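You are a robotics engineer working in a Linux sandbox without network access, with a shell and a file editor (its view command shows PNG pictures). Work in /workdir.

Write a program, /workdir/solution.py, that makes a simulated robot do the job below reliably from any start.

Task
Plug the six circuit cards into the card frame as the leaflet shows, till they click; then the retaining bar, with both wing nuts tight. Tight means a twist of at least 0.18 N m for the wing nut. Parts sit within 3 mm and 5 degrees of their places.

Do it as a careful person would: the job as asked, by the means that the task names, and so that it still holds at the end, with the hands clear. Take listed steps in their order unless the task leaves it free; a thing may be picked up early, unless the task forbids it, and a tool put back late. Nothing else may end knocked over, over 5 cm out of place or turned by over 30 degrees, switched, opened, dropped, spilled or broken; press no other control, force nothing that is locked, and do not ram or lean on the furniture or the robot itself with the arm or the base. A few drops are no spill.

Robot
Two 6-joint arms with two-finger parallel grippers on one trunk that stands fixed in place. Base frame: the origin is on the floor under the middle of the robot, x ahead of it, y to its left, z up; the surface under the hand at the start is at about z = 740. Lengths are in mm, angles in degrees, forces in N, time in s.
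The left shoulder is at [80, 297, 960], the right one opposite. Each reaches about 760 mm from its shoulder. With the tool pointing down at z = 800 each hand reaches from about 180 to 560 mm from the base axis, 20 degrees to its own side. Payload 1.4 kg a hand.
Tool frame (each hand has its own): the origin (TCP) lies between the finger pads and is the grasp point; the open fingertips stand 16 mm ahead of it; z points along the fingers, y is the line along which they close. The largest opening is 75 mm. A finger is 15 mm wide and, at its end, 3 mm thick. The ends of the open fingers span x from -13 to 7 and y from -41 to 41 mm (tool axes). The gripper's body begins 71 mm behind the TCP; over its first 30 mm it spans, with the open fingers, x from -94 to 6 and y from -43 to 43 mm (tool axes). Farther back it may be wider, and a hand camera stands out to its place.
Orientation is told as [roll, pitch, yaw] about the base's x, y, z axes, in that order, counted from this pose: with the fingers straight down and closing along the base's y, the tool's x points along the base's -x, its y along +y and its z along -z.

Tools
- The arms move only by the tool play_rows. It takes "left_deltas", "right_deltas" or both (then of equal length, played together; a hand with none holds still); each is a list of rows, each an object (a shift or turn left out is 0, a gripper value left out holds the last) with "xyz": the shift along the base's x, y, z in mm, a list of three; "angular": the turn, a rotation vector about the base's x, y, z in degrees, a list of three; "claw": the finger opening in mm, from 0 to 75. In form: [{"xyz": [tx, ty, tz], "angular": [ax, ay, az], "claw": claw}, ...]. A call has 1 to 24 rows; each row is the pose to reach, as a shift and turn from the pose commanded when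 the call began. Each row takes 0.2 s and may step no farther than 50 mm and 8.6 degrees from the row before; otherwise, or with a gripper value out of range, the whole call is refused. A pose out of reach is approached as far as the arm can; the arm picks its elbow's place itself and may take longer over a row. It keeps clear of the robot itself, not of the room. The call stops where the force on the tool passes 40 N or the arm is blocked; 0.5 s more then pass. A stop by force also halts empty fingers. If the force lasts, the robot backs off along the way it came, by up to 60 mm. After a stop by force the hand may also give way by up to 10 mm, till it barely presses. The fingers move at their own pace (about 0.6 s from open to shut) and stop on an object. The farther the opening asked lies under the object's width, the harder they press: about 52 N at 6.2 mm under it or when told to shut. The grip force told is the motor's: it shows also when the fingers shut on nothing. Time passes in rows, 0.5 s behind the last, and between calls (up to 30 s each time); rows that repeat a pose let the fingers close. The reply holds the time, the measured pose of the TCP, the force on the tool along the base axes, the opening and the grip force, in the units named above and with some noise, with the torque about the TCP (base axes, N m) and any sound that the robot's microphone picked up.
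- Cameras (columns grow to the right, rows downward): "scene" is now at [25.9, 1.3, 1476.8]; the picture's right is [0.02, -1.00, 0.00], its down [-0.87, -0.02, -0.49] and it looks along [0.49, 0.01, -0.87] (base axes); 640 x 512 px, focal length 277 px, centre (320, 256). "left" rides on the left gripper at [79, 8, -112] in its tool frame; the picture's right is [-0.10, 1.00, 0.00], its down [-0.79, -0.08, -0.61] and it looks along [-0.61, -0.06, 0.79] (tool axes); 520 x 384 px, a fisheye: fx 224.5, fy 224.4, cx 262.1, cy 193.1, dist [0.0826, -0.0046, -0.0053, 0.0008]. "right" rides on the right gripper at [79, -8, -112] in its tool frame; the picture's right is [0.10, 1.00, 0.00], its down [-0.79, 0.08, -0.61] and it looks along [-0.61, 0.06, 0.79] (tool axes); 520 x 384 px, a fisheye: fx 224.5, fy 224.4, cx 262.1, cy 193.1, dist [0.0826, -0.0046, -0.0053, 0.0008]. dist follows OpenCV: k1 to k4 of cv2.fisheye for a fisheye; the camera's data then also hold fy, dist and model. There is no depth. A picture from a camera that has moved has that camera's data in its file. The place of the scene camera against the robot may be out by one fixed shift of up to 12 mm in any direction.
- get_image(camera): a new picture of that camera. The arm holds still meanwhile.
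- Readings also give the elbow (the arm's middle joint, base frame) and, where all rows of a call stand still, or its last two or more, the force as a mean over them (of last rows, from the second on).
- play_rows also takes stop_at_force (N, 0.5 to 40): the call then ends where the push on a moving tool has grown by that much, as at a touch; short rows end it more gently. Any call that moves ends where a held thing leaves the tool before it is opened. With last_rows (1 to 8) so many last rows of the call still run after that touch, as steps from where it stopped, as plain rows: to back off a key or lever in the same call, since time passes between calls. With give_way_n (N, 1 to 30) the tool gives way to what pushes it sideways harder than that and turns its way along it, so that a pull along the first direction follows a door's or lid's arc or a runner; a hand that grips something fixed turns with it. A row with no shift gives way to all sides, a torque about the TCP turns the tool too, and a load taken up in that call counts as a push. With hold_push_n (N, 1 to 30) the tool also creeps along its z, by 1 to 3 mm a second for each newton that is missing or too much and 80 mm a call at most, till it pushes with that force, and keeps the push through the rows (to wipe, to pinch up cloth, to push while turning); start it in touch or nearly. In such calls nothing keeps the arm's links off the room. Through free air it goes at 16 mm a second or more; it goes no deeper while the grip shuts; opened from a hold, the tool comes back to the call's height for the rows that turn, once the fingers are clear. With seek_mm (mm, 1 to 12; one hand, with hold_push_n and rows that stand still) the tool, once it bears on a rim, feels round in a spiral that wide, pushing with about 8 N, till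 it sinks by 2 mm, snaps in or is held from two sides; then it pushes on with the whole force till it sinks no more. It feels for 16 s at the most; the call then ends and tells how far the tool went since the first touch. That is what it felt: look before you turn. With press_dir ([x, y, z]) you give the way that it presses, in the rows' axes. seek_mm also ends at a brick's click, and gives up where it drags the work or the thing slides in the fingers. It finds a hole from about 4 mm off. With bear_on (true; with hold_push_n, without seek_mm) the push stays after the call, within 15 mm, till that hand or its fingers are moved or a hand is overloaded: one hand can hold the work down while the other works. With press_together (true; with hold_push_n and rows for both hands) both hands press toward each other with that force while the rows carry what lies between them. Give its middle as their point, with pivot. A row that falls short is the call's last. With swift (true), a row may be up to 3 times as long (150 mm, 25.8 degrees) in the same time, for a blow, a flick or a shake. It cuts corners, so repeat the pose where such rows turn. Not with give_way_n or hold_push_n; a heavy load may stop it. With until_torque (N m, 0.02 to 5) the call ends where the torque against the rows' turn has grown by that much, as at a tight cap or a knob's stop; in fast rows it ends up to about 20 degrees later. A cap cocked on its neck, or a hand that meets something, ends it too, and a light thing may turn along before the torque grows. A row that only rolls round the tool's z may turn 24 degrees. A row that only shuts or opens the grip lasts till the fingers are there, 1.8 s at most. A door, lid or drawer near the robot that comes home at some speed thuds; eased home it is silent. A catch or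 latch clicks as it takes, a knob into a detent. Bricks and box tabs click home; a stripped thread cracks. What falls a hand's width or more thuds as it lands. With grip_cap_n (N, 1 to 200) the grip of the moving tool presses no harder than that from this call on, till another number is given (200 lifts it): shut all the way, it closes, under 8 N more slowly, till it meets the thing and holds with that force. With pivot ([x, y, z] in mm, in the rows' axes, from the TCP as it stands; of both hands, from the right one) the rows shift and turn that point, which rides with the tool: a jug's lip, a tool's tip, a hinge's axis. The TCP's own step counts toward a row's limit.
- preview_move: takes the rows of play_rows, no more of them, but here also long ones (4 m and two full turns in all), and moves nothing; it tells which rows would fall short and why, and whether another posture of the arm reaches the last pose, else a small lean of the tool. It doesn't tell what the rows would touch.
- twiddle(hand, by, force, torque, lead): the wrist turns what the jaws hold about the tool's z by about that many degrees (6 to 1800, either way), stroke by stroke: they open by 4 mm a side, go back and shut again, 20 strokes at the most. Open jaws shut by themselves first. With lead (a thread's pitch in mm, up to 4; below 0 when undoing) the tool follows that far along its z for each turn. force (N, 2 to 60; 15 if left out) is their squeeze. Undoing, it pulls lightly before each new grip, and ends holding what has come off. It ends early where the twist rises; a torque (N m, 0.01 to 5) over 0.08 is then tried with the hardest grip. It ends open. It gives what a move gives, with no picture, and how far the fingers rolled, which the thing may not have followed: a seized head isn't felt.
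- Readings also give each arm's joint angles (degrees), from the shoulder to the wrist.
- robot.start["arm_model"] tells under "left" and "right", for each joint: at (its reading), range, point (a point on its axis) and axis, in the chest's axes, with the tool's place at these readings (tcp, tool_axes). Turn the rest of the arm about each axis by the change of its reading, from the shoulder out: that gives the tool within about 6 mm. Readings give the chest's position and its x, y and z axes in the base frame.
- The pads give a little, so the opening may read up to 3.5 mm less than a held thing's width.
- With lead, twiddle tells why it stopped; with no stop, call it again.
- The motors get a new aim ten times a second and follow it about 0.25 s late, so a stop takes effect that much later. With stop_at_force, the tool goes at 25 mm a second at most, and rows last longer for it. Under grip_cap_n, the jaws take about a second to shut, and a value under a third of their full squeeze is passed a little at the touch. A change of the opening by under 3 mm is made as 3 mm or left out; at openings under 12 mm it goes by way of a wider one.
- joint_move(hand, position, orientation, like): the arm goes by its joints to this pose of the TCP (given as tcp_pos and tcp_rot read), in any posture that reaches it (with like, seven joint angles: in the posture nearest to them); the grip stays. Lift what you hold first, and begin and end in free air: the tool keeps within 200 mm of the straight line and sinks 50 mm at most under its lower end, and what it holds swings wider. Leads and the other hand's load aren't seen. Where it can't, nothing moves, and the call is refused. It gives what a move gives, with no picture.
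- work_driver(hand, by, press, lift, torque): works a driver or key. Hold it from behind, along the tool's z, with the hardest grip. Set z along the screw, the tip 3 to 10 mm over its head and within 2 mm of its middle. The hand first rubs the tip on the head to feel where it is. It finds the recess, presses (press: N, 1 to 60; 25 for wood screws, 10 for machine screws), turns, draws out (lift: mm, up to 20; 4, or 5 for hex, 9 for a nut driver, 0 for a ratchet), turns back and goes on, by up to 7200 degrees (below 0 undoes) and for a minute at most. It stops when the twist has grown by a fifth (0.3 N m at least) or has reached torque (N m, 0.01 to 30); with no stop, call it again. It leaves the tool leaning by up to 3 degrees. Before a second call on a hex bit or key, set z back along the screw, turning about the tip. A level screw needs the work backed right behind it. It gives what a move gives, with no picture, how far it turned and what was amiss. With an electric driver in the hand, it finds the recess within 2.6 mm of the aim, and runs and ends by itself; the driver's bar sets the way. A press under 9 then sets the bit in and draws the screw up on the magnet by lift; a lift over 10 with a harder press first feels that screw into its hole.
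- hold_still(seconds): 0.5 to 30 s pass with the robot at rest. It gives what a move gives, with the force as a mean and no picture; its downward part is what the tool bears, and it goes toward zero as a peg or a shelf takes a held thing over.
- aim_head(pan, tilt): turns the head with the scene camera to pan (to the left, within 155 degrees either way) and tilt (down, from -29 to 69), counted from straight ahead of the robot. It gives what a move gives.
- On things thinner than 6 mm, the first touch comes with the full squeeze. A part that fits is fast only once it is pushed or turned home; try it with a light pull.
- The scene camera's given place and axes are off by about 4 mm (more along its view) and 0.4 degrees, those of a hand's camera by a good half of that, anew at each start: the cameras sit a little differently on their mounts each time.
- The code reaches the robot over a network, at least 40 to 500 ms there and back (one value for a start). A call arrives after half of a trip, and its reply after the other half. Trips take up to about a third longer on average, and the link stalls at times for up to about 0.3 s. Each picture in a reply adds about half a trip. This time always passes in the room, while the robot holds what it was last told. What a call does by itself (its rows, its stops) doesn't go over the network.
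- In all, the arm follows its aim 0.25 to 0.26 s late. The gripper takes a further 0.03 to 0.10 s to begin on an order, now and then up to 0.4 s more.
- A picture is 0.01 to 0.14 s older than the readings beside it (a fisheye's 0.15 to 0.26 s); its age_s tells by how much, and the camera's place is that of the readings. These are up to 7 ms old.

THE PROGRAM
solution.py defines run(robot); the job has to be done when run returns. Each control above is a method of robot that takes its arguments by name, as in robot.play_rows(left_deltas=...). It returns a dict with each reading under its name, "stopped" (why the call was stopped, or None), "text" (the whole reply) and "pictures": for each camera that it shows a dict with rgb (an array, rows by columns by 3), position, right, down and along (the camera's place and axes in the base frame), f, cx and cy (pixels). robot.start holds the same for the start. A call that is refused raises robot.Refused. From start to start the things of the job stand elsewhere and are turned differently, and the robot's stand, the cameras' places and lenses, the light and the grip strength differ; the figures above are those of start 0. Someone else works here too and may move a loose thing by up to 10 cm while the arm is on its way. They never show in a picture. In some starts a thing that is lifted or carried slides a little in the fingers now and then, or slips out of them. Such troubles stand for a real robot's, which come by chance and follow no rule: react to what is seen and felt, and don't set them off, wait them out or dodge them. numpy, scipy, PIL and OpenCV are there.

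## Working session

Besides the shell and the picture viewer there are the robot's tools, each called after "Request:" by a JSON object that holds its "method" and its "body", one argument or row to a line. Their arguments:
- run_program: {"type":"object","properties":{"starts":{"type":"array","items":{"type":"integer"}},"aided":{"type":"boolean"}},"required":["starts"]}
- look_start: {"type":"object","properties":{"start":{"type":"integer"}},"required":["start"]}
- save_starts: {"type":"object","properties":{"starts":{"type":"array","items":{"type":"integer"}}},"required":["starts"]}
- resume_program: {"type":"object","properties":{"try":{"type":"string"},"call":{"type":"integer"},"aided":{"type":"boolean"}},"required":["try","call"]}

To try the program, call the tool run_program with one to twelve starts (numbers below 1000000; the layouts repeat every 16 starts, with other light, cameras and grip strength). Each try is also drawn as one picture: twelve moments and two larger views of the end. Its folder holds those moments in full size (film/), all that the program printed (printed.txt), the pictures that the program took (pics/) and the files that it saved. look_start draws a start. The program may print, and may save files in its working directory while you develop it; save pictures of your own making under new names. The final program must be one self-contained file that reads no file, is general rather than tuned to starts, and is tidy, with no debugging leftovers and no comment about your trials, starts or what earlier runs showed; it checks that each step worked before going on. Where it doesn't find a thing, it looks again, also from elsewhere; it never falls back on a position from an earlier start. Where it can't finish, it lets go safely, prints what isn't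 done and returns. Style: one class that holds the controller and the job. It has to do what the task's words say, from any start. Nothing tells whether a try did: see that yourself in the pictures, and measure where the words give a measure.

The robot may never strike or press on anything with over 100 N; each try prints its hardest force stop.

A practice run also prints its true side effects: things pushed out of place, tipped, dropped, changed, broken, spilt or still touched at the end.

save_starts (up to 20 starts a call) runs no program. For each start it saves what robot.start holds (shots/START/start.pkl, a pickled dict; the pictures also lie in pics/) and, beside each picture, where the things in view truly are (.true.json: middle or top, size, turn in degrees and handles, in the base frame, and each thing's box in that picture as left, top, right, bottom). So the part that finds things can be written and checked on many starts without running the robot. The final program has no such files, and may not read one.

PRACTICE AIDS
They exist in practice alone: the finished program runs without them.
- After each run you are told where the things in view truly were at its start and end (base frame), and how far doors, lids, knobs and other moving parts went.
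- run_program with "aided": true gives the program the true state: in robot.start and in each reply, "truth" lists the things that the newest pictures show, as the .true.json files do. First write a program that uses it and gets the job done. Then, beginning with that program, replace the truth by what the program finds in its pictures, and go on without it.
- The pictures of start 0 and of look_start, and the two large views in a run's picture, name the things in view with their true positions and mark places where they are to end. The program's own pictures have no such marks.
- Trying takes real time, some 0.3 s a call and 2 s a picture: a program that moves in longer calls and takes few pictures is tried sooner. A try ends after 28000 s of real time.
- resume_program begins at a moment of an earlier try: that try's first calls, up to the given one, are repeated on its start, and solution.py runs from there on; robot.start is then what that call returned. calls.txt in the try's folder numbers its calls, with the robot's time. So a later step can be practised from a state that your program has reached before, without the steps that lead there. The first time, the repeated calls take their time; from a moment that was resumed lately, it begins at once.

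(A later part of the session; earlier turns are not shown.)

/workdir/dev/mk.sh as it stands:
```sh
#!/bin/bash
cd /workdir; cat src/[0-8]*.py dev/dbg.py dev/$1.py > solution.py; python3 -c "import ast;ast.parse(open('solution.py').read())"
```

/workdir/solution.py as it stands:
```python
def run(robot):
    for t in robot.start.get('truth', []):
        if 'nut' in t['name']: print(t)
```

```bash
cd /workdir; grep -vE " sight | route |PIC|TEXT" runs/049_start191/trace.txt | awk '$1>=150 && $1<=205' | cut -c1-150 | grep -vE " miss " | head -40; echo; grep -vE " sight | route |PIC|TEXT" runs/049_start178/trace.txt | awk '$1>=305 && $1<=343' | cut -c1-150 | head -50
```

```text
151 316s SAVE before bar 151 wall 407 cpu 15
151 316s grip bar 2.00 ('right', np.float64(160.00000000000003), array([-38.98,   0.  ,  12.57]), 180)
155 332s refit bar q0.83 n548 [-0.26 0.26 0.05 0.03 -0.01 0.03]
158 337s refit bar q0.69 n441 [ 0.27 0.02 -0.16 -0.01 0.04 -0.16]
160 341s refit bar q0.72 n441 [-0.03 -0.01 -0.22 0. 0.05 -0. ]
160 341s at [-0.76 0.45 0.77 0.36 -0.06 -0.06]
161 342s width 17.20
163 345s refit bar q0.69 n302 [ 0.54 0.29 -0.75 0.19 -0.09 -0.05]
163 345s in hand [-0.21 0.29 0.93 -0.16 -0.09 0.11]
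164 347s STOPPED stopped in row 5 (right hand): the held thing left the tool; the commanded pose is now the measured one
164 347s cut
164 347s LOST LookupError('the bar has slipped')
173 362s fallen bar q0.83 n1076 [ 431. -213.69 762.88] 1.18
173 362s grip bar 2.17 ('right', np.float64(160.00000000000003), array([-38.98,   0.  ,  12.57]), 180)
176 373s refit bar q0.73 n441 [ 0.17 -0.13 -1.55 -0.41 -0.46 -0.17]
179 380s refit bar q0.74 n441 [ 0.01 0.22 0.02 0.4 -0.06 -0.01]
179 380s at [-0.97 -0.01 0.27 0.39 -0.2 -0.13]
180 382s width 17.20
181 383s STOPPED stopped in row 5 (right hand): the held thing left the tool; the commanded pose is now the measured one
181 383s cut
181 383s LOST LookupError('the bar has slipped')
190 398s fallen bar q0.84 n1080 [ 424.62 -215.03 763.1 ] 1.16
190 398s grip bar 2.30 ('right', np.float64(160.00000000000003), array([-38.98,   0.  ,  12.57]), 180)
193 409s refit bar q0.75 n438 [ 0.26 0.17 -1.93 0.33 -0.64 -0.17]
197 419s refit bar q0.72 n441 [ 0.03 0.06 0.02 0.18 0.17 -0.01]
197 419s at [ 0.68 0.32 -0.83 0.32 -0.2 -0.11]
198 421s width 17.20
200 424s refit bar q0.74 n302 [ 0.21 0.33 -0.51 0.07 -0.17 -0.13]
200 424s in hand [ 0.05 0.41 0.65 -0.02 -0.17 0.14]
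203 431s refit bar q0.75 n298 [-0.13 -0.26 0.08 0.01 -0.01 -0.06]

306 725s refit bar q0.83 n201 [ 0.25 -0.23 -0.18 0.05 -0.3 -0.5 ]
306 725s in hand [-0.12 0.09 0.4 0.04 -0.3 0.5 ]
308 730s refit bar q0.84 n201 [-0.02 0. -0.04 0. 0.03 -0.03]
309 733s miss [[-1.49 -2.63 -0.71] [-0.3 -3.66 -2.46]] [ 0.16 0.29 -0.85 0.15 -0.11 -0.2 ]
310 736s miss [[ 1.48 0.2 -0.66] [ 1.05 0.57 -0.78]] [ 0.1 -0.49 0.72 -0.27 0.12 0.22]
311 738s miss [[-2.01 -0.99 0.45] [-1.34 -1.57 -0.88]] [-0.12 0.27 -0.51 -0.04 -0.3 -0.29]
313 741s refit bar q0.83 n200 [ 0.03 0.04 0. 0. -0.07 0.08]
313 741s miss [[ 2.11 -0.23 1.45] [ 1.89 -0.05 3.15]] [ 0.07 0.05 0.17 0.08 -0.03 0.18]
314 744s miss [[ 0.41 0.58 -1.61] [ 0.83 0.22 -1.98]] [-0.02 -0.38 0.29 0.02 -0.09 -0.14]
315 744s refit bar q0.84 n200 [ 0. 0.01 -0.02 0.01 -0. 0.03]
315 744s miss [[ 0.65 0.31 -1.72] [ 0.84 0.14 -2.23]] [-0.02 -0.38 0.29 0.02 -0.09 -0.14]
316 747s miss [[-0.14 -0.79 0.06] [ 0.41 -1.27 -0.01]] [ 0.06 0.19 -0.34 0.16 -0.1 -0.1 ]
317 750s miss [[ 1.07 0.23 -0.13] [ 0.63 0.6 -0.63]] [ 0.03 -0.51 0.85 -0.45 0.02 0.17]
319 753s refit bar q0.80 n201 [ 0.67 -0.43 -0.31 0.03 1.07 -0.26]
319 753s miss [[ 0.73 1.41 3.78] [ 1.85 0.49 -0.32]] [ 0.06 -0.24 0.85 -0.55 0.21 -0.1 ]
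320 756s miss [[1.98 3.4 2.71] [1.53 3.53 8.88]] [-0.07 0.97 -0.68 1.2 0.26 -0.01]
321 758s miss [[ 1.26 0.08 -0.3 ] [ 0.93 0.33 0.56]] [ 0.09 -0.02 0.03 0.2 0.07 0.18]
322 761s miss [[ 0.85 -0.04 -1.9 ] [ 0.74 0.04 -1.06]] [ 0.15 0.03 -0.43 0.57 0.27 0.14]
323 761s refit bar q0.81 n206 [-0.23 -0.01 -0.22 0. 0.47 0.03]
323 761s miss [[ 0.95 0.04 -1.03] [ 0.85 0.15 -1.94]] [ 0.15 0.03 -0.43 0.57 0.27 0.14]
324 764s lowered [ 1.44 -0.18 2.34 -0.25 0.02 -0.12] [1.9, 1.5, 0.1]
325 764s refit bar q0.82 n208 [-0.1 0.01 -0.17 0. 0.34 0.03]
325 764s holes [[ 1. -0.18 -6.21] [ 0.99 -0.59 -8.17]]
326 767s lowered [ 1.48 -0.04 7.51 -0.49 -0.82 -0.03] [1.3, 0.8, 0.4]
327 767s refit bar q0.83 n199 [-0.04 0.08 -0.19 -0.01 0.31 0.08]
327 767s end [[ 1.52 -0.24 5.41] [ 1.51 -0.28 7.65]]
328 770s lowered [ 1.53 -0.65 12.39 -0.53 -0.74 -0.1 ] [0.8, 0.1, 2.5]
329 770s refit bar q0.83 n192 [-0.21 0.04 -0.18 -0.01 0.08 0.03]
329 770s end [[ 1.34 -0.21 4.03] [ 1.32 -0.14 6.74]]
330 774s lowered [-1.94 -0.3 -0.86 -0.38 0.44 -0.14] [-0.3, 0.0, -1.0]
330 774s SETBACK RuntimeError('the bar does not come down on the posts')
332 776s refit bar q0.82 n210 [-0.09 0.02 -0.14 -0.02 0.1 0. ]
333 779s miss [[ 0. -0.09 -1. ] [ 0.27 -0.33 -1.56]] [ 0.01 -0.19 0.06 0.01 -0.07 -0.07]
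334 779s refit bar q0.83 n210 [-0.06 0.07 -0.05 -0.01 -0.11 0.06]
334 779s miss [[ 0.43 -0.4 -0.98] [ 0.76 -0.68 -0.82]] [ 0.01 -0.19 0.06 0.01 -0.07 -0.07]
335 782s miss [[-0.42 0.53 1.91] [-0.2 0.35 2.08]] [-0.16 0.11 0.24 -0.25 -0.3 -0.18]
336 785s miss [[ 0.13 0.03 -1.13] [ 0.53 -0.31 -0.15]] [ 0.02 0.27 -0.68 0.67 -0.05 -0.1 ]
337 785s refit bar q0.84 n208 [-0.03 -0.04 -0.08 -0.01 -0.1 -0.08]
337 785s miss [[-0.09 -0.11 -1.31] [ 0.63 -0.73 -0.1 ]] [ 0.02 0.27 -0.68 0.67 -0.05 -0.1 ]
338 788s lowered [-0. -0.11 -1.49 0.06 0.31 -0.23] [0.9, 0.4, 0.8]
339 788s refit bar q0.84 n208 [ 0.03 -0.01 -0.03 -0.01 -0.09 -0.03]
339 788s holes [[ -0.06 0.47 -9.94] [ -0.07 -0.59 -10.99]]
340 791s lowered [ 1.07 -0.03 2.23 -0.06 -0.14 -0.19] [0.2, -0.5, 2.3]
341 791s refit bar q0.84 n185 [-0.04 0.14 -0.02 -0.02 -0.33 0.14]
341 791s end [[ 1.12 0.21 0.37] [ 1.11 -0.26 2.44]]
343 794s SAVE before first wing nut 343 wall 976 cpu 62
```

```bash
cd /workdir; python3 dev/build.py tmp/final.py; dev/mk.sh xall; rm -rf tmp/src_051; cp -r src tmp/src_051
```

```text
undefined set()
2427 lines
```

Request:
{"method": "run_program", "body": {
  "starts": [193,195,196,198,199,200,201,202,205,206,209,211]
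}}

```text
start 193: the program ran to its end; ended at 1196 s after 555 calls; force stops 0; side effects: none; picture: runs/051_start193/film.png
truly, at the start (base frame, mm): card frame middle [443.0, 100.0, 804.0], turned 168.0 degrees; retaining bar middle [414.0, -168.0, 765.0], turned 0.0 degrees; yellow circuit card middle [467.0, 310.0, 789.0], turned -91.0 degrees; blue circuit card middle [347.0, 262.0, 789.0], turned -91.0 degrees; red circuit card middle [467.0, 266.0, 789.0], turned 89.0 degrees; white circuit card middle [348.0, 362.0, 789.0], turned -91.0 degrees; green circuit card middle [468.0, 360.0, 789.0], turned -91.0 degrees; black circuit card middle [347.0, 312.0, 789.0], turned -91.0 degrees; wing nut middle [534.0, -208.0, 756.0], turned -78.0 degrees; wing nut middle [464.0, -244.0, 756.0], turned -142.0 degrees; slotted board middle [437.0, 314.0, 753.0], turned -91.0 degrees; clamp board middle [415.0, -203.0, 751.0], turned -90.0 degrees
truly, at the end (base frame, mm): card frame middle [443.0, 101.0, 804.0], turned 168.0 degrees; retaining bar middle [443.0, 100.0, 853.0], turned -12.0 degrees; yellow circuit card middle [530.0, 82.0, 810.0], turned 168.0 degrees; blue circuit card middle [495.0, 90.0, 810.0], turned 168.0 degrees; red circuit card middle [459.0, 97.0, 810.0], turned 168.0 degrees; white circuit card middle [424.0, 104.0, 810.0], turned 169.0 degrees; green circuit card middle [389.0, 111.0, 810.0], turned 168.0 degrees; black circuit card middle [353.0, 119.0, 810.0], turned 168.0 degrees; wing nut middle [327.0, 124.0, 866.0], turned 100.0 degrees; wing nut middle [559.0, 76.0, 866.0], turned -90.0 degrees; slotted board middle [437.0, 314.0, 753.0], turned -91.0 degrees; putty tin middle [520.0, -425.0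, 757.0], turned -100.0 degrees; clamp board middle [415.0, -203.0, 751.0], turned -90.0 degrees
All cards, the bar and both nuts are in place.

start 195: the program ran to its end; ended at 1618 s after 701 calls; force stops 0; side effects: none; picture: runs/051_start195/film.png
truly, at the start (base frame, mm): card frame middle [495.0, -63.0, 804.0], turned -50.0 degrees; retaining bar middle [496.0, -290.0, 765.0], turned -6.0 degrees; yellow circuit card middle [519.0, 184.0, 789.0], turned -87.0 degrees; blue circuit card middle [401.0, 128.0, 789.0], turned -87.0 degrees; red circuit card middle [521.0, 139.0, 789.0], turned 93.0 degrees; white circuit card middle [396.0, 228.0, 789.0], turned -87.0 degrees; green circuit card middle [516.0, 234.0, 789.0], turned -87.0 degrees; black circuit card middle [399.0, 178.0, 789.0], turned -87.0 degrees; wing nut middle [490.0, -210.0, 746.0], turned -1.0 degrees; wing nut middle [522.0, -402.0, 756.0], turned -1.0 degrees; slotted board middle [489.0, 185.0, 753.0], turned -87.0 degrees; clamp board middle [492.0, -325.0, 751.0], turned -96.0 degrees
truly, at the end (base frame, mm): card frame middle [495.0, -63.0, 804.0], turned -50.0 degrees; retaining bar middle [496.0, -63.0, 853.0], turned -50.0 degrees; yellow circuit card middle [439.0, 5.0, 810.0], turned -50.0 degrees; blue circuit card middle [462.0, -23.0, 810.0], turned -50.0 degrees; red circuit card middle [485.0, -50.0, 810.0], turned -50.0 degrees; white circuit card middle [508.0, -78.0, 810.0], turned -50.0 degrees; green circuit card middle [531.0, -105.0, 810.0], turned -50.0 degrees; black circuit card middle [555.0, -133.0, 810.0], turned -50.0 degrees; wing nut middle [571.0, -153.0, 866.0], turned 64.0 degrees; wing nut middle [420.0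, 27.0, 866.0], turned 85.0 degrees; clamp board middle [492.0, -325.0, 751.0], turned -96.0 degrees
All cards, the bar and both nuts are in place.

start 196: the program ran to its end; ended at 1322 s after 603 calls; force stops 0; side effects: none; picture: runs/051_start196/film.png
truly, at the start (base frame, mm): card frame middle [402.0, -33.0, 804.0], turned 83.0 degrees; retaining bar middle [475.0, -241.0, 765.0], turned 3.0 degrees; yellow circuit card middle [531.0, 221.0, 789.0], turned -91.0 degrees; blue circuit card middle [410.0, 173.0, 789.0], turned -91.0 degrees; red circuit card middle [530.0, 176.0, 789.0], turned 89.0 degrees; white circuit card middle [413.0, 273.0, 789.0], turned -91.0 degrees; green circuit card middle [533.0, 271.0, 789.0], turned -91.0 degrees; black circuit card middle [411.0, 223.0, 789.0], turned -91.0 degrees; wing nut middle [366.0, -297.0, 756.0], turned 19.0 degrees; wing nut middle [457.0, -317.0, 756.0], turned -3.0 degrees; clamp board middle [477.0, -276.0, 751.0], turned -87.0 degrees; slotted board middle [501.0, 224.0, 753.0], turned -91.0 degrees
truly, at the end (base frame, mm): card frame middle [402.0, -33.0, 804.0], turned 83.0 degrees; retaining bar middle [401.0, -33.0, 853.0], turned 83.0 degrees; yellow circuit card middle [390.0, -120.0, 810.0], turned 83.0 degrees; blue circuit card middle [395.0, -85.0, 810.0], turned 83.0 degrees; red circuit card middle [399.0, -49.0, 810.0], turned 83.0 degrees; white circuit card middle [404.0, -14.0, 810.0], turned 83.0 degrees; green circuit card middle [408.0, 23.0, 810.0], turned 83.0 degrees; black circuit card middle [413.0, 58.0, 809.0], turned 83.0 degrees; wing nut middle [386.0, -150.0, 866.0], turned 67.0 degrees; wing nut middle [416.0, 84.0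, 866.0], turned 97.0 degrees; clamp board middle [477.0, -276.0, 751.0], turned -87.0 degrees; putty tin middle [570.0, -525.0, 757.0], turned -100.0 degrees
All cards, the bar and both nuts are in place.

start 198: the program ran to its end; ended at 1307 s after 610 calls; force stops 0; side effects: none; picture: runs/051_start198/film.png
truly, at the start (base frame, mm): card frame middle [395.0, 10.0, 804.0], turned 162.0 degrees; retaining bar middle [367.0, -281.0, 765.0], turned 6.0 degrees; yellow circuit card middle [416.0, 236.0, 789.0], turned -92.0 degrees; blue circuit card middle [294.0, 190.0, 789.0], turned -92.0 degrees; red circuit card middle [414.0, 191.0, 789.0], turned 88.0 degrees; white circuit card middle [298.0, 290.0, 789.0], turned -92.0 degrees; green circuit card middle [418.0, 286.0, 789.0], turned -92.0 degrees; black circuit card middle [296.0, 240.0, 789.0], turned -92.0 degrees; wing nut middle [475.0, -329.0, 756.0], turned 104.0 degrees; wing nut middle [303.0, -244.0, 756.0], turned 85.0 degrees; slotted board middle [386.0, 240.0, 753.0], turned -92.0 degrees; clamp board middle [370.0, -316.0, 751.0], turned -84.0 degrees; control unit leaflet middle [676.0, -66.0, 873.0], turned -85.0 degrees
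truly, at the end (base frame, mm): card frame middle [395.0, 10.0, 804.0], turned 162.0 degrees; retaining bar middle [395.0, 10.0, 853.0], turned -18.0 degrees; yellow circuit card middle [479.0, -18.0, 810.0], turned 162.0 degrees; blue circuit card middle [445.0, -7.0, 810.0], turned 162.0 degrees; red circuit card middle [410.0, 5.0, 809.0], turned 161.0 degrees; white circuit card middle [376.0, 16.0, 810.0], turned 162.0 degrees; green circuit card middle [342.0, 27.0, 809.0], turned 161.0 degrees; black circuit card middle [308.0, 39.0, 810.0], turned 162.0 degrees; wing nut middle [283.0, 47.0, 866.0], turned 100.0 degrees; wing nut middle [507.0, -27.0, 866.0], turned 73.0 degrees; clamp board middle [370.0, -316.0, 751.0], turned -84.0 degrees; putty tin middle [470.0, -525.0, 757.0], turned -100.0 degrees; slotted board middle [386.0, 240.0, 753.0], turned -92.0 degrees
All cards, the bar and both nuts are in place.

start 199: the program ran to its end; ended at 1431 s after 612 calls; force stops 0; side effects: none; picture: runs/051_start199/film.png
truly, at the start (base frame, mm): card frame middle [462.0, -70.0, 804.0], turned 97.0 degrees; retaining bar middle [492.0, -286.0, 765.0], turned -1.0 degrees; yellow circuit card middle [523.0, 176.0, 789.0], turned -95.0 degrees; blue circuit card middle [399.0, 136.0, 789.0], turned -95.0 degrees; red circuit card middle [519.0, 132.0, 789.0], turned 85.0 degrees; white circuit card middle [407.0, 236.0, 789.0], turned -95.0 degrees; green circuit card middle [527.0, 226.0, 789.0], turned -95.0 degrees; black circuit card middle [403.0, 186.0, 789.0], turned -95.0 degrees; wing nut middle [519.0, -326.0, 756.0], turned -13.0 degrees; wing nut middle [344.0, -352.0, 756.0], turned 160.0 degrees; clamp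 board middle [491.0, -321.0, 751.0], turned -91.0 degrees; slotted board middle [493.0, 181.0, 753.0], turned -95.0 degrees
truly, at the end (base frame, mm): card frame middle [462.0, -70.0, 804.0], turned 97.0 degrees; retaining bar middle [461.0, -70.0, 853.0], turned 97.0 degrees; yellow circuit card middle [472.0, -159.0, 810.0], turned 97.0 degrees; blue circuit card middle [468.0, -123.0, 810.0], turned 97.0 degrees; red circuit card middle [463.0, -87.0, 810.0], turned 97.0 degrees; white circuit card middle [459.0, -51.0, 810.0], turned 97.0 degrees; green circuit card middle [455.0, -15.0, 809.0], turned 97.0 degrees; black circuit card middle [450.0, 21.0, 810.0], turned 97.0 degrees; wing nut middle [447.0, 47.0, 866.0], turned 88.0 degrees; wing nut middle [476.0, -187.0, 866.0], turned 64.0 degrees; clamp board middle [492.0, -321.0, 751.0], turned -91.0 degrees
All cards, the bar and both nuts are in place.

start 200: the program ran to its end; ended at 1279 s after 577 calls; force stops 0; side effects: none; picture: runs/051_start200/film.png
truly, at the start (base frame, mm): card frame middle [426.0, 61.0, 804.0], turned 148.0 degrees; retaining bar middle [431.0, -173.0, 765.0], turned -10.0 degrees; yellow circuit card middle [473.0, 302.0, 789.0], turned -96.0 degrees; blue circuit card middle [348.0, 265.0, 789.0], turned -96.0 degrees; red circuit card middle [468.0, 258.0, 789.0], turned 84.0 degrees; white circuit card middle [359.0, 364.0, 789.0], turned -96.0 degrees; green circuit card middle [478.0, 352.0, 789.0], turned -96.0 degrees; black circuit card middle [354.0, 314.0, 789.0], turned -96.0 degrees; wing nut middle [480.0, -243.0, 756.0], turned -114.0 degrees; wing nut middle [305.0, -244.0, 756.0], turned -164.0 degrees; slotted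 board middle [443.0, 308.0, 753.0], turned -96.0 degrees; clamp board middle [425.0, -208.0, 751.0], turned -100.0 degrees
truly, at the end (base frame, mm): card frame middle [426.0, 61.0, 804.0], turned 148.0 degrees; retaining bar middle [426.0, 60.0, 853.0], turned -32.0 degrees; yellow circuit card middle [501.0, 13.0, 810.0], turned 148.0 degrees; blue circuit card middle [470.0, 32.0, 810.0], turned 148.0 degrees; red circuit card middle [440.0, 52.0, 810.0], turned 148.0 degrees; white circuit card middle [410.0, 71.0, 810.0], turned 148.0 degrees; green circuit card middle [379.0, 90.0, 810.0], turned 148.0 degrees; black circuit card middle [348.0, 110.0, 810.0], turned 148.0 degrees; wing nut middle [326.0, 124.0, 866.0], turned 111.0 degrees; wing nut middle [526.0, -3.0, 866.0], turned 67.0 degrees; slotted board middle [443.0, 308.0, 753.0], turned -96.0 degrees; putty tin middle [520.0, -425.0, 757.0], turned -100.0 degrees; clamp board middle [425.0, -208.0, 751.0], turned -100.0 degrees
All cards, the bar and both nuts are in place.

start 201: the program ran to its end; ended at 1336 s after 659 calls; force stops 0; side effects: none; picture: runs/051_start201/film.png
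truly, at the start (base frame, mm): card frame middle [452.0, 140.0, 804.0], turned -175.0 degrees; retaining bar middle [490.0, -135.0, 765.0], turned 0.0 degrees; yellow circuit card middle [527.0, 319.0, 789.0], turned -92.0 degrees; blue circuit card middle [405.0, 273.0, 789.0], turned -92.0 degrees; red circuit card middle [525.0, 275.0, 789.0], turned 88.0 degrees; white circuit card middle [408.0, 373.0, 789.0], turned -92.0 degrees; green circuit card middle [528.0, 369.0, 789.0], turned -92.0 degrees; black circuit card middle [407.0, 323.0, 789.0], turned -92.0 degrees; wing nut middle [329.0, -181.0, 749.0], turned 137.0 degrees; wing nut middle [432.0, -79.0, 749.0], turned -40.0 degrees; slotted board middle [497.0, 323.0, 753.0], turned -92.0 degrees; clamp board middle [490.0, -170.0, 751.0], turned -90.0 degrees
truly, at the end (base frame, mm): card frame middle [452.0, 141.0, 804.0], turned -175.0 degrees; retaining bar middle [451.0, 140.0, 853.0], turned 5.0 degrees; yellow circuit card middle [540.0, 148.0, 810.0], turned -175.0 degrees; blue circuit card middle [504.0, 145.0, 810.0], turned -175.0 degrees; red circuit card middle [468.0, 141.0, 810.0], turned -175.0 degrees; white circuit card middle [432.0, 138.0, 810.0], turned -175.0 degrees; green circuit card middle [396.0, 135.0, 810.0], turned -175.0 degrees; black circuit card middle [361.0, 132.0, 809.0], turned -175.0 degrees; wing nut middle [334.0, 129.0, 866.0], turned 85.0 degrees; slotted board middle [497.0, 323.0, 753.0], turned -92.0 degrees
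Looking again: the first wing nut is not between the fingers.
All cards, the bar and both nuts are in place.

start 202: the program ran to its end; ended at 1232 s after 529 calls; force stops 0; side effects: none; picture: runs/051_start202/film.png
truly, at the start (base frame, mm): card frame middle [392.0, -31.0, 804.0], turned -116.0 degrees; retaining bar middle [423.0, -250.0, 765.0], turned 1.0 degrees; yellow circuit card middle [453.0, 231.0, 789.0], turned -94.0 degrees; blue circuit card middle [329.0, 189.0, 789.0], turned -94.0 degrees; red circuit card middle [449.0, 186.0, 789.0], turned 86.0 degrees; white circuit card middle [336.0, 289.0, 789.0], turned -94.0 degrees; green circuit card middle [456.0, 281.0, 789.0], turned -94.0 degrees; black circuit card middle [333.0, 239.0, 789.0], turned -94.0 degrees; wing nut middle [312.0, -296.0, 756.0], turned 51.0 degrees; wing nut middle [383.0, -299.0, 756.0], turned 169.0 degrees; slotted board middle [423.0, 236.0, 753.0], turned -94.0 degrees; clamp board middle [424.0, -285.0, 751.0], turned -89.0 degrees
truly, at the end (base frame, mm): card frame middle [393.0, -31.0, 804.0], turned -116.0 degrees; retaining bar middle [393.0, -32.0, 853.0], turned 65.0 degrees; yellow circuit card middle [431.0, 49.0, 810.0], turned -116.0 degrees; blue circuit card middle [416.0, 16.0, 810.0], turned -116.0 degrees; red circuit card middle [400.0, -16.0, 810.0], turned -116.0 degrees; white circuit card middle [384.0, -49.0, 810.0], turned -116.0 degrees; green circuit card middle [369.0, -81.0, 810.0], turned -115.0 degrees; black circuit card middle [354.0, -114.0, 810.0], turned -115.0 degrees; wing nut middle [342.0, -138.0, 866.0], turned -109.0 degrees; wing nut middle [444.0, 75.0, 866.0], turned 91.0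 degrees; slotted board middle [423.0, 236.0, 753.0], turned -94.0 degrees; clamp board middle [424.0, -285.0, 751.0], turned -89.0 degrees; putty tin middle [520.0, -525.0, 757.0], turned -100.0 degrees
All cards, the bar and both nuts are in place.

start 205: the program ran to its end; ended at 1295 s after 643 calls; force stops 0; side effects: none; picture: runs/051_start205/film.png
truly, at the start (base frame, mm): card frame middle [469.0, 80.0, 804.0], turned -27.0 degrees; retaining bar middle [473.0, -172.0, 765.0], turned -2.0 degrees; yellow circuit card middle [527.0, 304.0, 789.0], turned -90.0 degrees; blue circuit card middle [407.0, 254.0, 789.0], turned -90.0 degrees; red circuit card middle [527.0, 259.0, 789.0], turned 90.0 degrees; white circuit card middle [407.0, 354.0, 789.0], turned -90.0 degrees; green circuit card middle [527.0, 354.0, 789.0], turned -90.0 degrees; black circuit card middle [407.0, 304.0, 789.0], turned -90.0 degrees; wing nut middle [419.0, -222.0, 756.0], turned 14.0 degrees; wing nut middle [512.0, -222.0, 756.0], turned 126.0 degrees; clamp board middle [471.0, -207.0, 751.0], turned -92.0 degrees; putty tin middle [570.0, -425.0, 757.0], turned -100.0 degrees; slotted board middle [497.0, 307.0, 753.0], turned -90.0 degrees; record brush middle [665.0, -425.0, 759.0], turned -8.0 degrees
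truly, at the end (base frame, mm): card frame middle [469.0, 80.0, 804.0], turned -27.0 degrees; retaining bar middle [470.0, 80.0, 853.0], turned -27.0 degrees; yellow circuit card middle [391.0, 121.0, 810.0], turned -27.0 degrees; blue circuit card middle [423.0, 104.0, 810.0], turned -27.0 degrees; red circuit card middle [455.0, 88.0, 809.0], turned -27.0 degrees; white circuit card middle [487.0, 72.0, 810.0], turned -27.0 degrees; green circuit card middle [519.0, 56.0, 810.0], turned -27.0 degrees; black circuit card middle [551.0, 39.0, 810.0], turned -27.0 degrees; wing nut middle [364.0, 134.0, 866.0], turned 100.0 degrees; wing nut middle [575.0, 28.0, 866.0], turned 74.0 degrees; slotted board middle [497.0, 307.0, 753.0], turned -90.0 degrees; putty tin middle [570.0, -425.0, 757.0], turned -100.0 degrees
Setback: the second wing nut does not go over the stud.
All cards, the bar and both nuts are in place.

start 206: the program ran to its end; ended at 1507 s after 662 calls; force stops 0; side effects: none; picture: runs/051_start206/film.png
truly, at the start (base frame, mm): card frame middle [469.0, -125.0, 804.0], turned -9.0 degrees; retaining bar middle [482.0, -310.0, 765.0], turned -5.0 degrees; yellow circuit card middle [506.0, 96.0, 789.0], turned -94.0 degrees; blue circuit card middle [383.0, 55.0, 789.0], turned -94.0 degrees; red circuit card middle [503.0, 52.0, 789.0], turned 86.0 degrees; white circuit card middle [390.0, 154.0, 789.0], turned -94.0 degrees; green circuit card middle [509.0, 146.0, 789.0], turned -94.0 degrees; black circuit card middle [386.0, 105.0, 789.0], turned -94.0 degrees; wing nut middle [497.0, -424.0, 756.0], turned -111.0 degrees; wing nut middle [548.0, -392.0, 756.0], turned 27.0 degrees; clamp board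 middle [479.0, -345.0, 751.0], turned -95.0 degrees; slotted board middle [476.0, 101.0, 753.0], turned -94.0 degrees
truly, at the end (base frame, mm): card frame middle [469.0, -125.0, 804.0], turned -9.0 degrees; retaining bar middle [470.0, -125.0, 853.0], turned -9.0 degrees; yellow circuit card middle [382.0, -111.0, 810.0], turned -9.0 degrees; blue circuit card middle [418.0, -117.0, 810.0], turned -9.0 degrees; red circuit card middle [453.0, -122.0, 810.0], turned -9.0 degrees; white circuit card middle [489.0, -128.0, 810.0], turned -9.0 degrees; green circuit card middle [524.0, -133.0, 810.0], turned -9.0 degrees; black circuit card middle [560.0, -139.0, 810.0], turned -9.0 degrees; wing nut middle [352.0, -107.0, 866.0], turned 74.0 degrees; wing nut middle [586.0, -143.0, 866.0], turned -124.0 degrees; clamp board middle [479.0, -345.0, 751.0], turned -95.0 degrees
All cards, the bar and both nuts are in place.

start 209: the program ran to its end; ended at 1215 s after 584 calls; force stops 0; side effects: none; picture: runs/051_start209/film.png
truly, at the start (base frame, mm): card frame middle [443.0, 100.0, 804.0], turned 168.0 degrees; retaining bar middle [414.0, -168.0, 765.0], turned 0.0 degrees; yellow circuit card middle [467.0, 310.0, 789.0], turned -91.0 degrees; blue circuit card middle [347.0, 262.0, 789.0], turned -91.0 degrees; red circuit card middle [467.0, 266.0, 789.0], turned 89.0 degrees; white circuit card middle [348.0, 362.0, 789.0], turned -91.0 degrees; green circuit card middle [468.0, 360.0, 789.0], turned -91.0 degrees; black circuit card middle [347.0, 312.0, 789.0], turned -91.0 degrees; wing nut middle [534.0, -208.0, 756.0], turned -78.0 degrees; wing nut middle [464.0, -244.0, 756.0], turned -142.0 degrees;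 slotted board middle [437.0, 314.0, 753.0], turned -91.0 degrees; clamp board middle [415.0, -203.0, 751.0], turned -90.0 degrees
truly, at the end (base frame, mm): card frame middle [443.0, 101.0, 804.0], turned 168.0 degrees; retaining bar middle [443.0, 100.0, 853.0], turned -12.0 degrees; yellow circuit card middle [530.0, 82.0, 810.0], turned 168.0 degrees; blue circuit card middle [495.0, 89.0, 810.0], turned 169.0 degrees; red circuit card middle [459.0, 97.0, 810.0], turned 169.0 degrees; white circuit card middle [424.0, 104.0, 810.0], turned 168.0 degrees; green circuit card middle [389.0, 111.0, 809.0], turned 168.0 degrees; black circuit card middle [353.0, 119.0, 810.0], turned 168.0 degrees; wing nut middle [327.0, 124.0, 866.0], turned 103.0 degrees; slotted board middle [437.0, 314.0, 753.0], turned -91.0 degrees; putty tin middle [520.0, -425.0, 757.0], turned -100.0 degrees; clamp board middle [415.0, -203.0, 751.0], turned -90.0 degrees
All cards, the bar and both nuts are in place.

start 211: the program ran to its end; ended at 956 s after 468 calls; force stops 0; side effects: none; picture: runs/051_start211/film.png
truly, at the start (base frame, mm): card frame middle [495.0, -63.0, 804.0], turned -50.0 degrees; retaining bar middle [496.0, -290.0, 765.0], turned -6.0 degrees; yellow circuit card middle [519.0, 184.0, 789.0], turned -87.0 degrees; blue circuit card middle [401.0, 128.0, 789.0], turned -87.0 degrees; red circuit card middle [521.0, 139.0, 789.0], turned 93.0 degrees; white circuit card middle [396.0, 228.0, 789.0], turned -87.0 degrees; green circuit card middle [516.0, 234.0, 789.0], turned -87.0 degrees; black circuit card middle [399.0, 178.0, 789.0], turned -87.0 degrees; wing nut middle [490.0, -209.0, 746.0], turned -1.0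 degrees; wing nut middle [522.0, -401.0, 756.0], turned -1.0 degrees; clamp board middle [493.0, -324.0, 751.0], turned -96.0 degrees; putty tin middle [570.0, -575.0, 757.0], turned -100.0 degrees; slotted board middle [489.0, 185.0, 753.0], turned -87.0 degrees
truly, at the end (base frame, mm): card frame middle [495.0, -63.0, 804.0], turned -50.0 degrees; retaining bar middle [496.0, -290.0, 765.0], turned -6.0 degrees; yellow circuit card middle [439.0, 5.0, 810.0], turned -50.0 degrees; blue circuit card middle [462.0, -23.0, 810.0], turned -50.0 degrees; red circuit card middle [485.0, -50.0, 810.0], turned -50.0 degrees; white circuit card middle [508.0, -78.0, 810.0], turned -50.0 degrees; green circuit card middle [531.0, -105.0, 810.0], turned -50.0 degrees; black circuit card middle [555.0, -133.0, 809.0], turned -50.0 degrees; wing nut middle [490.0, -209.0, 746.0], turned -1.0 degrees; wing nut middle [522.0, -401.0, 756.0], turned -1.0 degrees; clamp board middle [493.0, -324.0, 751.0], turned -96.0 degrees
Setback: the clamp board cannot be made out.
Setback: the clamp board cannot be made out.
Setback: the clamp board cannot be made out.
Setback: the clamp board cannot be made out.
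Setback: the clamp board cannot be made out.
Setback: the clamp board cannot be made out.
Setback: the clamp board cannot be made out.
Setback: the clamp board cannot be made out.
Setback: the clamp board cannot be made out.
Setback: the clamp board cannot be made out.
Not in place: bar, first wing nut, second wing nut.
```

```bash
cd /workdir && cat dev/s.sh && bash dev/s.sh 051 2>&1 | head -120
```

```text
#!/bin/bash
# usage: s.sh RUN : setbacks per start
for d in /workdir/runs/$1*; do echo "== $(basename $d) $(grep -h 'END wall' $d/trace.txt) tight: $(grep -h TIGHT $d/trace.txt | awk '{printf "%d/%s ",$4,$5}')"; grep -hE "LOST|SETBACK|PUT BACK|STOPPED|regain|thud|crack|cut$|refus" $d/trace.txt | cut -c1-${W:-120} | uniq -f2 | head -${N:-8}; done
== 051_start193 555 1196s END wall 1337 cpu 58 tight: 2201/0.36 2215/0.37 
== 051_start195 701 1618s END wall 1707 cpu 70 tight: 2206/0.37 2207/0.36 
141 318s STOPPED stopped in row 7 (left hand): the arm was blocked; the commanded pose is now the measured one
141 318s cut
167 378s STOPPED stopped in row 7 (left hand): the arm was blocked; the commanded pose is now the measured one
167 378s cut
== 051_start196 603 1322s END wall 1450 cpu 68 tight: 2206/0.41 2206/0.38 
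== 051_start198 610 1307s END wall 1434 cpu 63 tight: 2229/0.41 2215/0.38 
== 051_start199 612 1431s END wall 1524 cpu 66 tight: 2206/0.41 2201/0.36 
62 151s STOPPED stopped in row 7 (left hand): the arm was blocked; the commanded pose is now the measured one
62 151s cut
== 051_start200 577 1278s END wall 1413 cpu 57 tight: 2235/0.39 2201/0.37 
== 051_start201 659 1336s END wall 1532 cpu 64 tight: 2224/0.36 2766/0.38 
198 406s STOPPED stopped in row 1 (right hand): the held thing left the tool; the commanded pose is now the measured one
201 410s LOST LookupError('the first wing nut is not between the fingers')
591 1230s STOPPED stopped in row 2 (left hand): the held thing left the tool; the commanded pose is now the measured one
591 1230s cut
610 1260s STOPPED stopped in row 2 (left hand): the held thing left the tool; the commanded pose is now the measured one
610 1260s cut
631 1291s STOPPED stopped in row 4 (left hand): the held thing left the tool; the commanded pose is now the measured one
631 1291s cut
== 051_start202 529 1232s END wall 1345 cpu 69 tight: 2206/0.37 2206/0.38 
== 051_start205 643 1294s END wall 1499 cpu 66 tight: 2210/0.37 2207/0.35 
458 923s SETBACK RuntimeError('the second wing nut does not go over the stud')
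== 051_start206 662 1507s END wall 1574 cpu 65 tight: 2200/0.39 2236/0.40 
== 051_start209 584 1215s END wall 1367 cpu 57 tight: 2235/0.44 2215/0.36 
== 051_start211 468 956s END wall 984 cpu 85 tight: 
137 275s STOPPED stopped in row 7 (left hand): the arm was blocked; the commanded pose is now the measured one
137 275s cut
161 326s STOPPED stopped in row 7 (left hand): the arm was blocked; the commanded pose is now the measured one
161 326s cut
220 450s regain clamp board q0.04 n417
225 459s regain clamp board q0.04 n413
230 470s regain clamp board q0.06 n471
235 480s regain clamp board q0.04 n453
```

```bash
cd /workdir && wc -l src/*.py && grep -n -i "overview\|clamp board\|regain" runs/051_start211/trace.txt | cut -c1-260 | head -80
```

```text
    17 src/00_head.py
    20 src/04_const.py
    31 src/05_const.py
    63 src/10_geom.py
   138 src/15_kin.py
   319 src/20_vision.py
    77 src/25_search.py
    82 src/27_fallen.py
   200 src/30_models.py
    69 src/35_room.py
   246 src/50_core.py
   190 src/55_move.py
   137 src/60_survey.py
   140 src/65_hold.py
   138 src/67_loose.py
   124 src/70_cards.py
    44 src/72_bar.py
   129 src/74_nuts.py
   175 src/76_screw.py
   125 src/80_job.py
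     4 src/90_run.py
  2468 total
2:4 8s overview frame 0.71 [495. -70.] 129.00
3:4 8s overview card board 0.34 [485. 178.5] -87.00
4:4 8s overview clamp board 0.47 [ 368.5 -465. ] 180.00
6:6 12s overview card board 0.30 [487. 172.5] -90.00
8:8 14s overview card board 0.35 [485. 178.5] -87.00
10:10 16s overview card board 0.31 [428.5 177. ] 93.00
15:13 24s sight clamp board q0.00 n0 [-48. -48. -0. 0. -0. -4.] 2.78
324:157 315s sight clamp board q0.27 n531 [-17.46 40.72 -2.49 -0.27 0.5 -0.15] 28.45
338:164 329s sight clamp board q0.32 n521 [-23.58 8.26 2.29 0.49 0.3 0.46] 10.57
394:196 398s sight clamp board q0.00 n0 [48. 48. 0. 0. -0. -4.] 2.90
400:198 402s sight clamp board q0.00 n0 [48. 48. -0. 0. 0. -4.] 2.93
407:200 405s sight clamp board q0.00 n0 [48. 48. 0. -0. -0. -4.] 2.93
415:203 410s sight clamp board q0.00 n0 [48. 48. 0. -0. 0. -4.] 2.93
422:206 420s sight clamp board q0.16 n475 [-23.36 33.75 0.83 -0.14 0.23 -0.22] 25.33
429:209 426s sight clamp board q0.15 n467 [-27.02 31.89 4.36 0.61 0.02 0.8 ] 29.18
442:216 440s sight clamp board q0.17 n449 [-24.93 40.24 -0.36 -0.15 0.37 -0.68] 32.92
451:220 450s sight clamp board q0.08 n353 [48.58 43.15 -3.1 -0.26 -0.8 0.57] 58.88
453:220 450s regain clamp board q0.04 n417
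456:223 455s overview clamp board 0.47 [ 368.5 -465. ] 180.00
459:225 459s sight clamp board q0.08 n352 [47.48 39.45 -0.31 -0.06 -0.38 0.17] 55.09
461:225 459s regain clamp board q0.04 n413
464:228 465s overview clamp board 0.47 [ 368.5 -465. ] 180.00
467:230 470s sight clamp board q0.15 n419 [-12.75 -45.29 -4.1 -0.09 0.28 0.59] 33.67
468:230 470s regain clamp board q0.06 n471
471:233 475s overview clamp board 0.47 [ 368.5 -465. ] 180.00
474:235 480s sight clamp board q0.08 n333 [46.3 39.71 -0.34 -0.08 -0.61 1.32] 53.14
476:235 480s regain clamp board q0.04 n453
479:238 485s overview clamp board 0.47 [ 368.5 -465. ] 180.00
482:240 490s sight clamp board q0.20 n401 [-12.02 -40.87 -2.77 -0.33 0.08 0.5 ] 25.44
483:240 490s regain clamp board q0.12 n375
486:243 496s overview clamp board 0.47 [ 368.5 -465. ] 180.00
487:243 496s SETBACK RuntimeError('the clamp board cannot be made out')
491:245 501s sight clamp board q0.08 n355 [47.58 39.34 -1.45 -0.13 -0.46 0.34] 53.55
493:245 501s regain clamp board q0.04 n518
496:248 506s overview clamp board 0.47 [ 368.5 -465. ] 180.00
499:250 511s sight clamp board q0.08 n353 [47.4 38.92 -1.9 -0.31 -0.25 0.11] 55.43
501:250 511s regain clamp board q0.04 n516
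504:253 516s overview clamp board 0.47 [ 368.5 -465. ] 180.00
507:255 521s sight clamp board q0.14 n418 [-13.49 -46.15 -2.09 -0.38 0.19 0.27] 33.86
508:255 521s regain clamp board q0.05 n468
511:258 527s overview clamp board 0.47 [ 368.5 -465. ] 180.00
514:260 531s sight clamp board q0.09 n337 [45.98 39.69 -2.46 -0.29 -0.59 1.02] 54.15
516:260 531s regain clamp board q0.10 n534
519:263 537s overview clamp board 0.47 [ 368.5 -465. ] 180.00
522:265 541s sight clamp board q0.19 n403 [-12. -39.86 -4.36 -0.9 -0.33 0.14] 24.97
523:265 541s regain clamp board q0.13 n379
526:268 547s overview clamp board 0.47 [ 368.5 -465. ] 180.00
527:268 547s SETBACK RuntimeError('the clamp board cannot be made out')
531:270 552s sight clamp board q0.08 n355 [47.9 39.76 -0.86 -0.03 -0.65 0.29] 53.90
533:270 552s regain clamp board q0.03 n518
536:273 558s overview clamp board 0.47 [ 368.5 -465. ] 180.00
539:275 562s sight clamp board q0.06 n355 [45.47 39.12 1.13 0.08 -0.19 0.2 ] 51.52
541:275 562s regain clamp board q0.04 n411
544:278 568s overview clamp board 0.47 [ 368.5 -465. ] 180.00
547:280 572s sight clamp board q0.12 n410 [ -6.64 -43.61 -8.39 -0.69 0.18 -2.85] 36.43
548:280 572s regain clamp board q0.06 n474
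551:283 578s overview clamp board 0.47 [ 368.5 -465. ] 180.00
554:285 582s sight clamp board q0.06 n335 [44.82 39.07 -0.39 -0.07 -0.46 0.99] 49.94
556:285 582s regain clamp board q0.03 n468
559:288 588s overview clamp board 0.47 [ 368.5 -465. ] 180.00
562:290 592s sight clamp board q0.19 n402 [-14.09 -34.99 -0.76 -0.52 -0.01 0.33] 20.22
563:290 592s regain clamp board q0.13 n383
566:293 598s overview clamp board 0.47 [ 368.5 -465. ] 180.00
567:293 598s SETBACK RuntimeError('the clamp board cannot be made out')
571:295 603s sight clamp board q0.05 n353 [46.81 38.67 2.13 0.43 -0.57 0.42] 50.76
573:295 603s regain clamp board q0.04 n415
576:298 608s overview clamp board 0.47 [ 368.5 -465. ] 180.00
579:300 613s sight clamp board q0.08 n354 [46.38 39.51 1.2 0.04 -0.25 0.05] 53.20
581:300 613s regain clamp board q0.04 n417
584:303 618s overview clamp board 0.47 [ 368.5 -465. ] 180.00
587:305 623s sight clamp board q0.14 n418 [-14.12 -42.01 -6.58 -0.72 0.05 0.05] 31.78
588:305 623s regain clamp board q0.06 n459
591:308 629s overview clamp board 0.47 [ 368.5 -465. ] 180.00
594:310 633s sight clamp board q0.09 n337 [45.3 39.19 -1.19 -0.15 -0.42 0.93] 51.38
596:310 633s regain clamp board q0.15 n531
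599:313 639s overview clamp board 0.47 [ 368.5 -465. ] 180.00
602:315 643s sight clamp board q0.19 n404 [-14.17 -36.4 -1.88 -0.78 0.05 0.17] 21.75
603:315 643s regain clamp board q0.13 n383
606:318 649s overview clamp board 0.47 [ 368.5 -465. ] 180.00
607:318 649s SETBACK RuntimeError('the clamp board cannot be made out')
```

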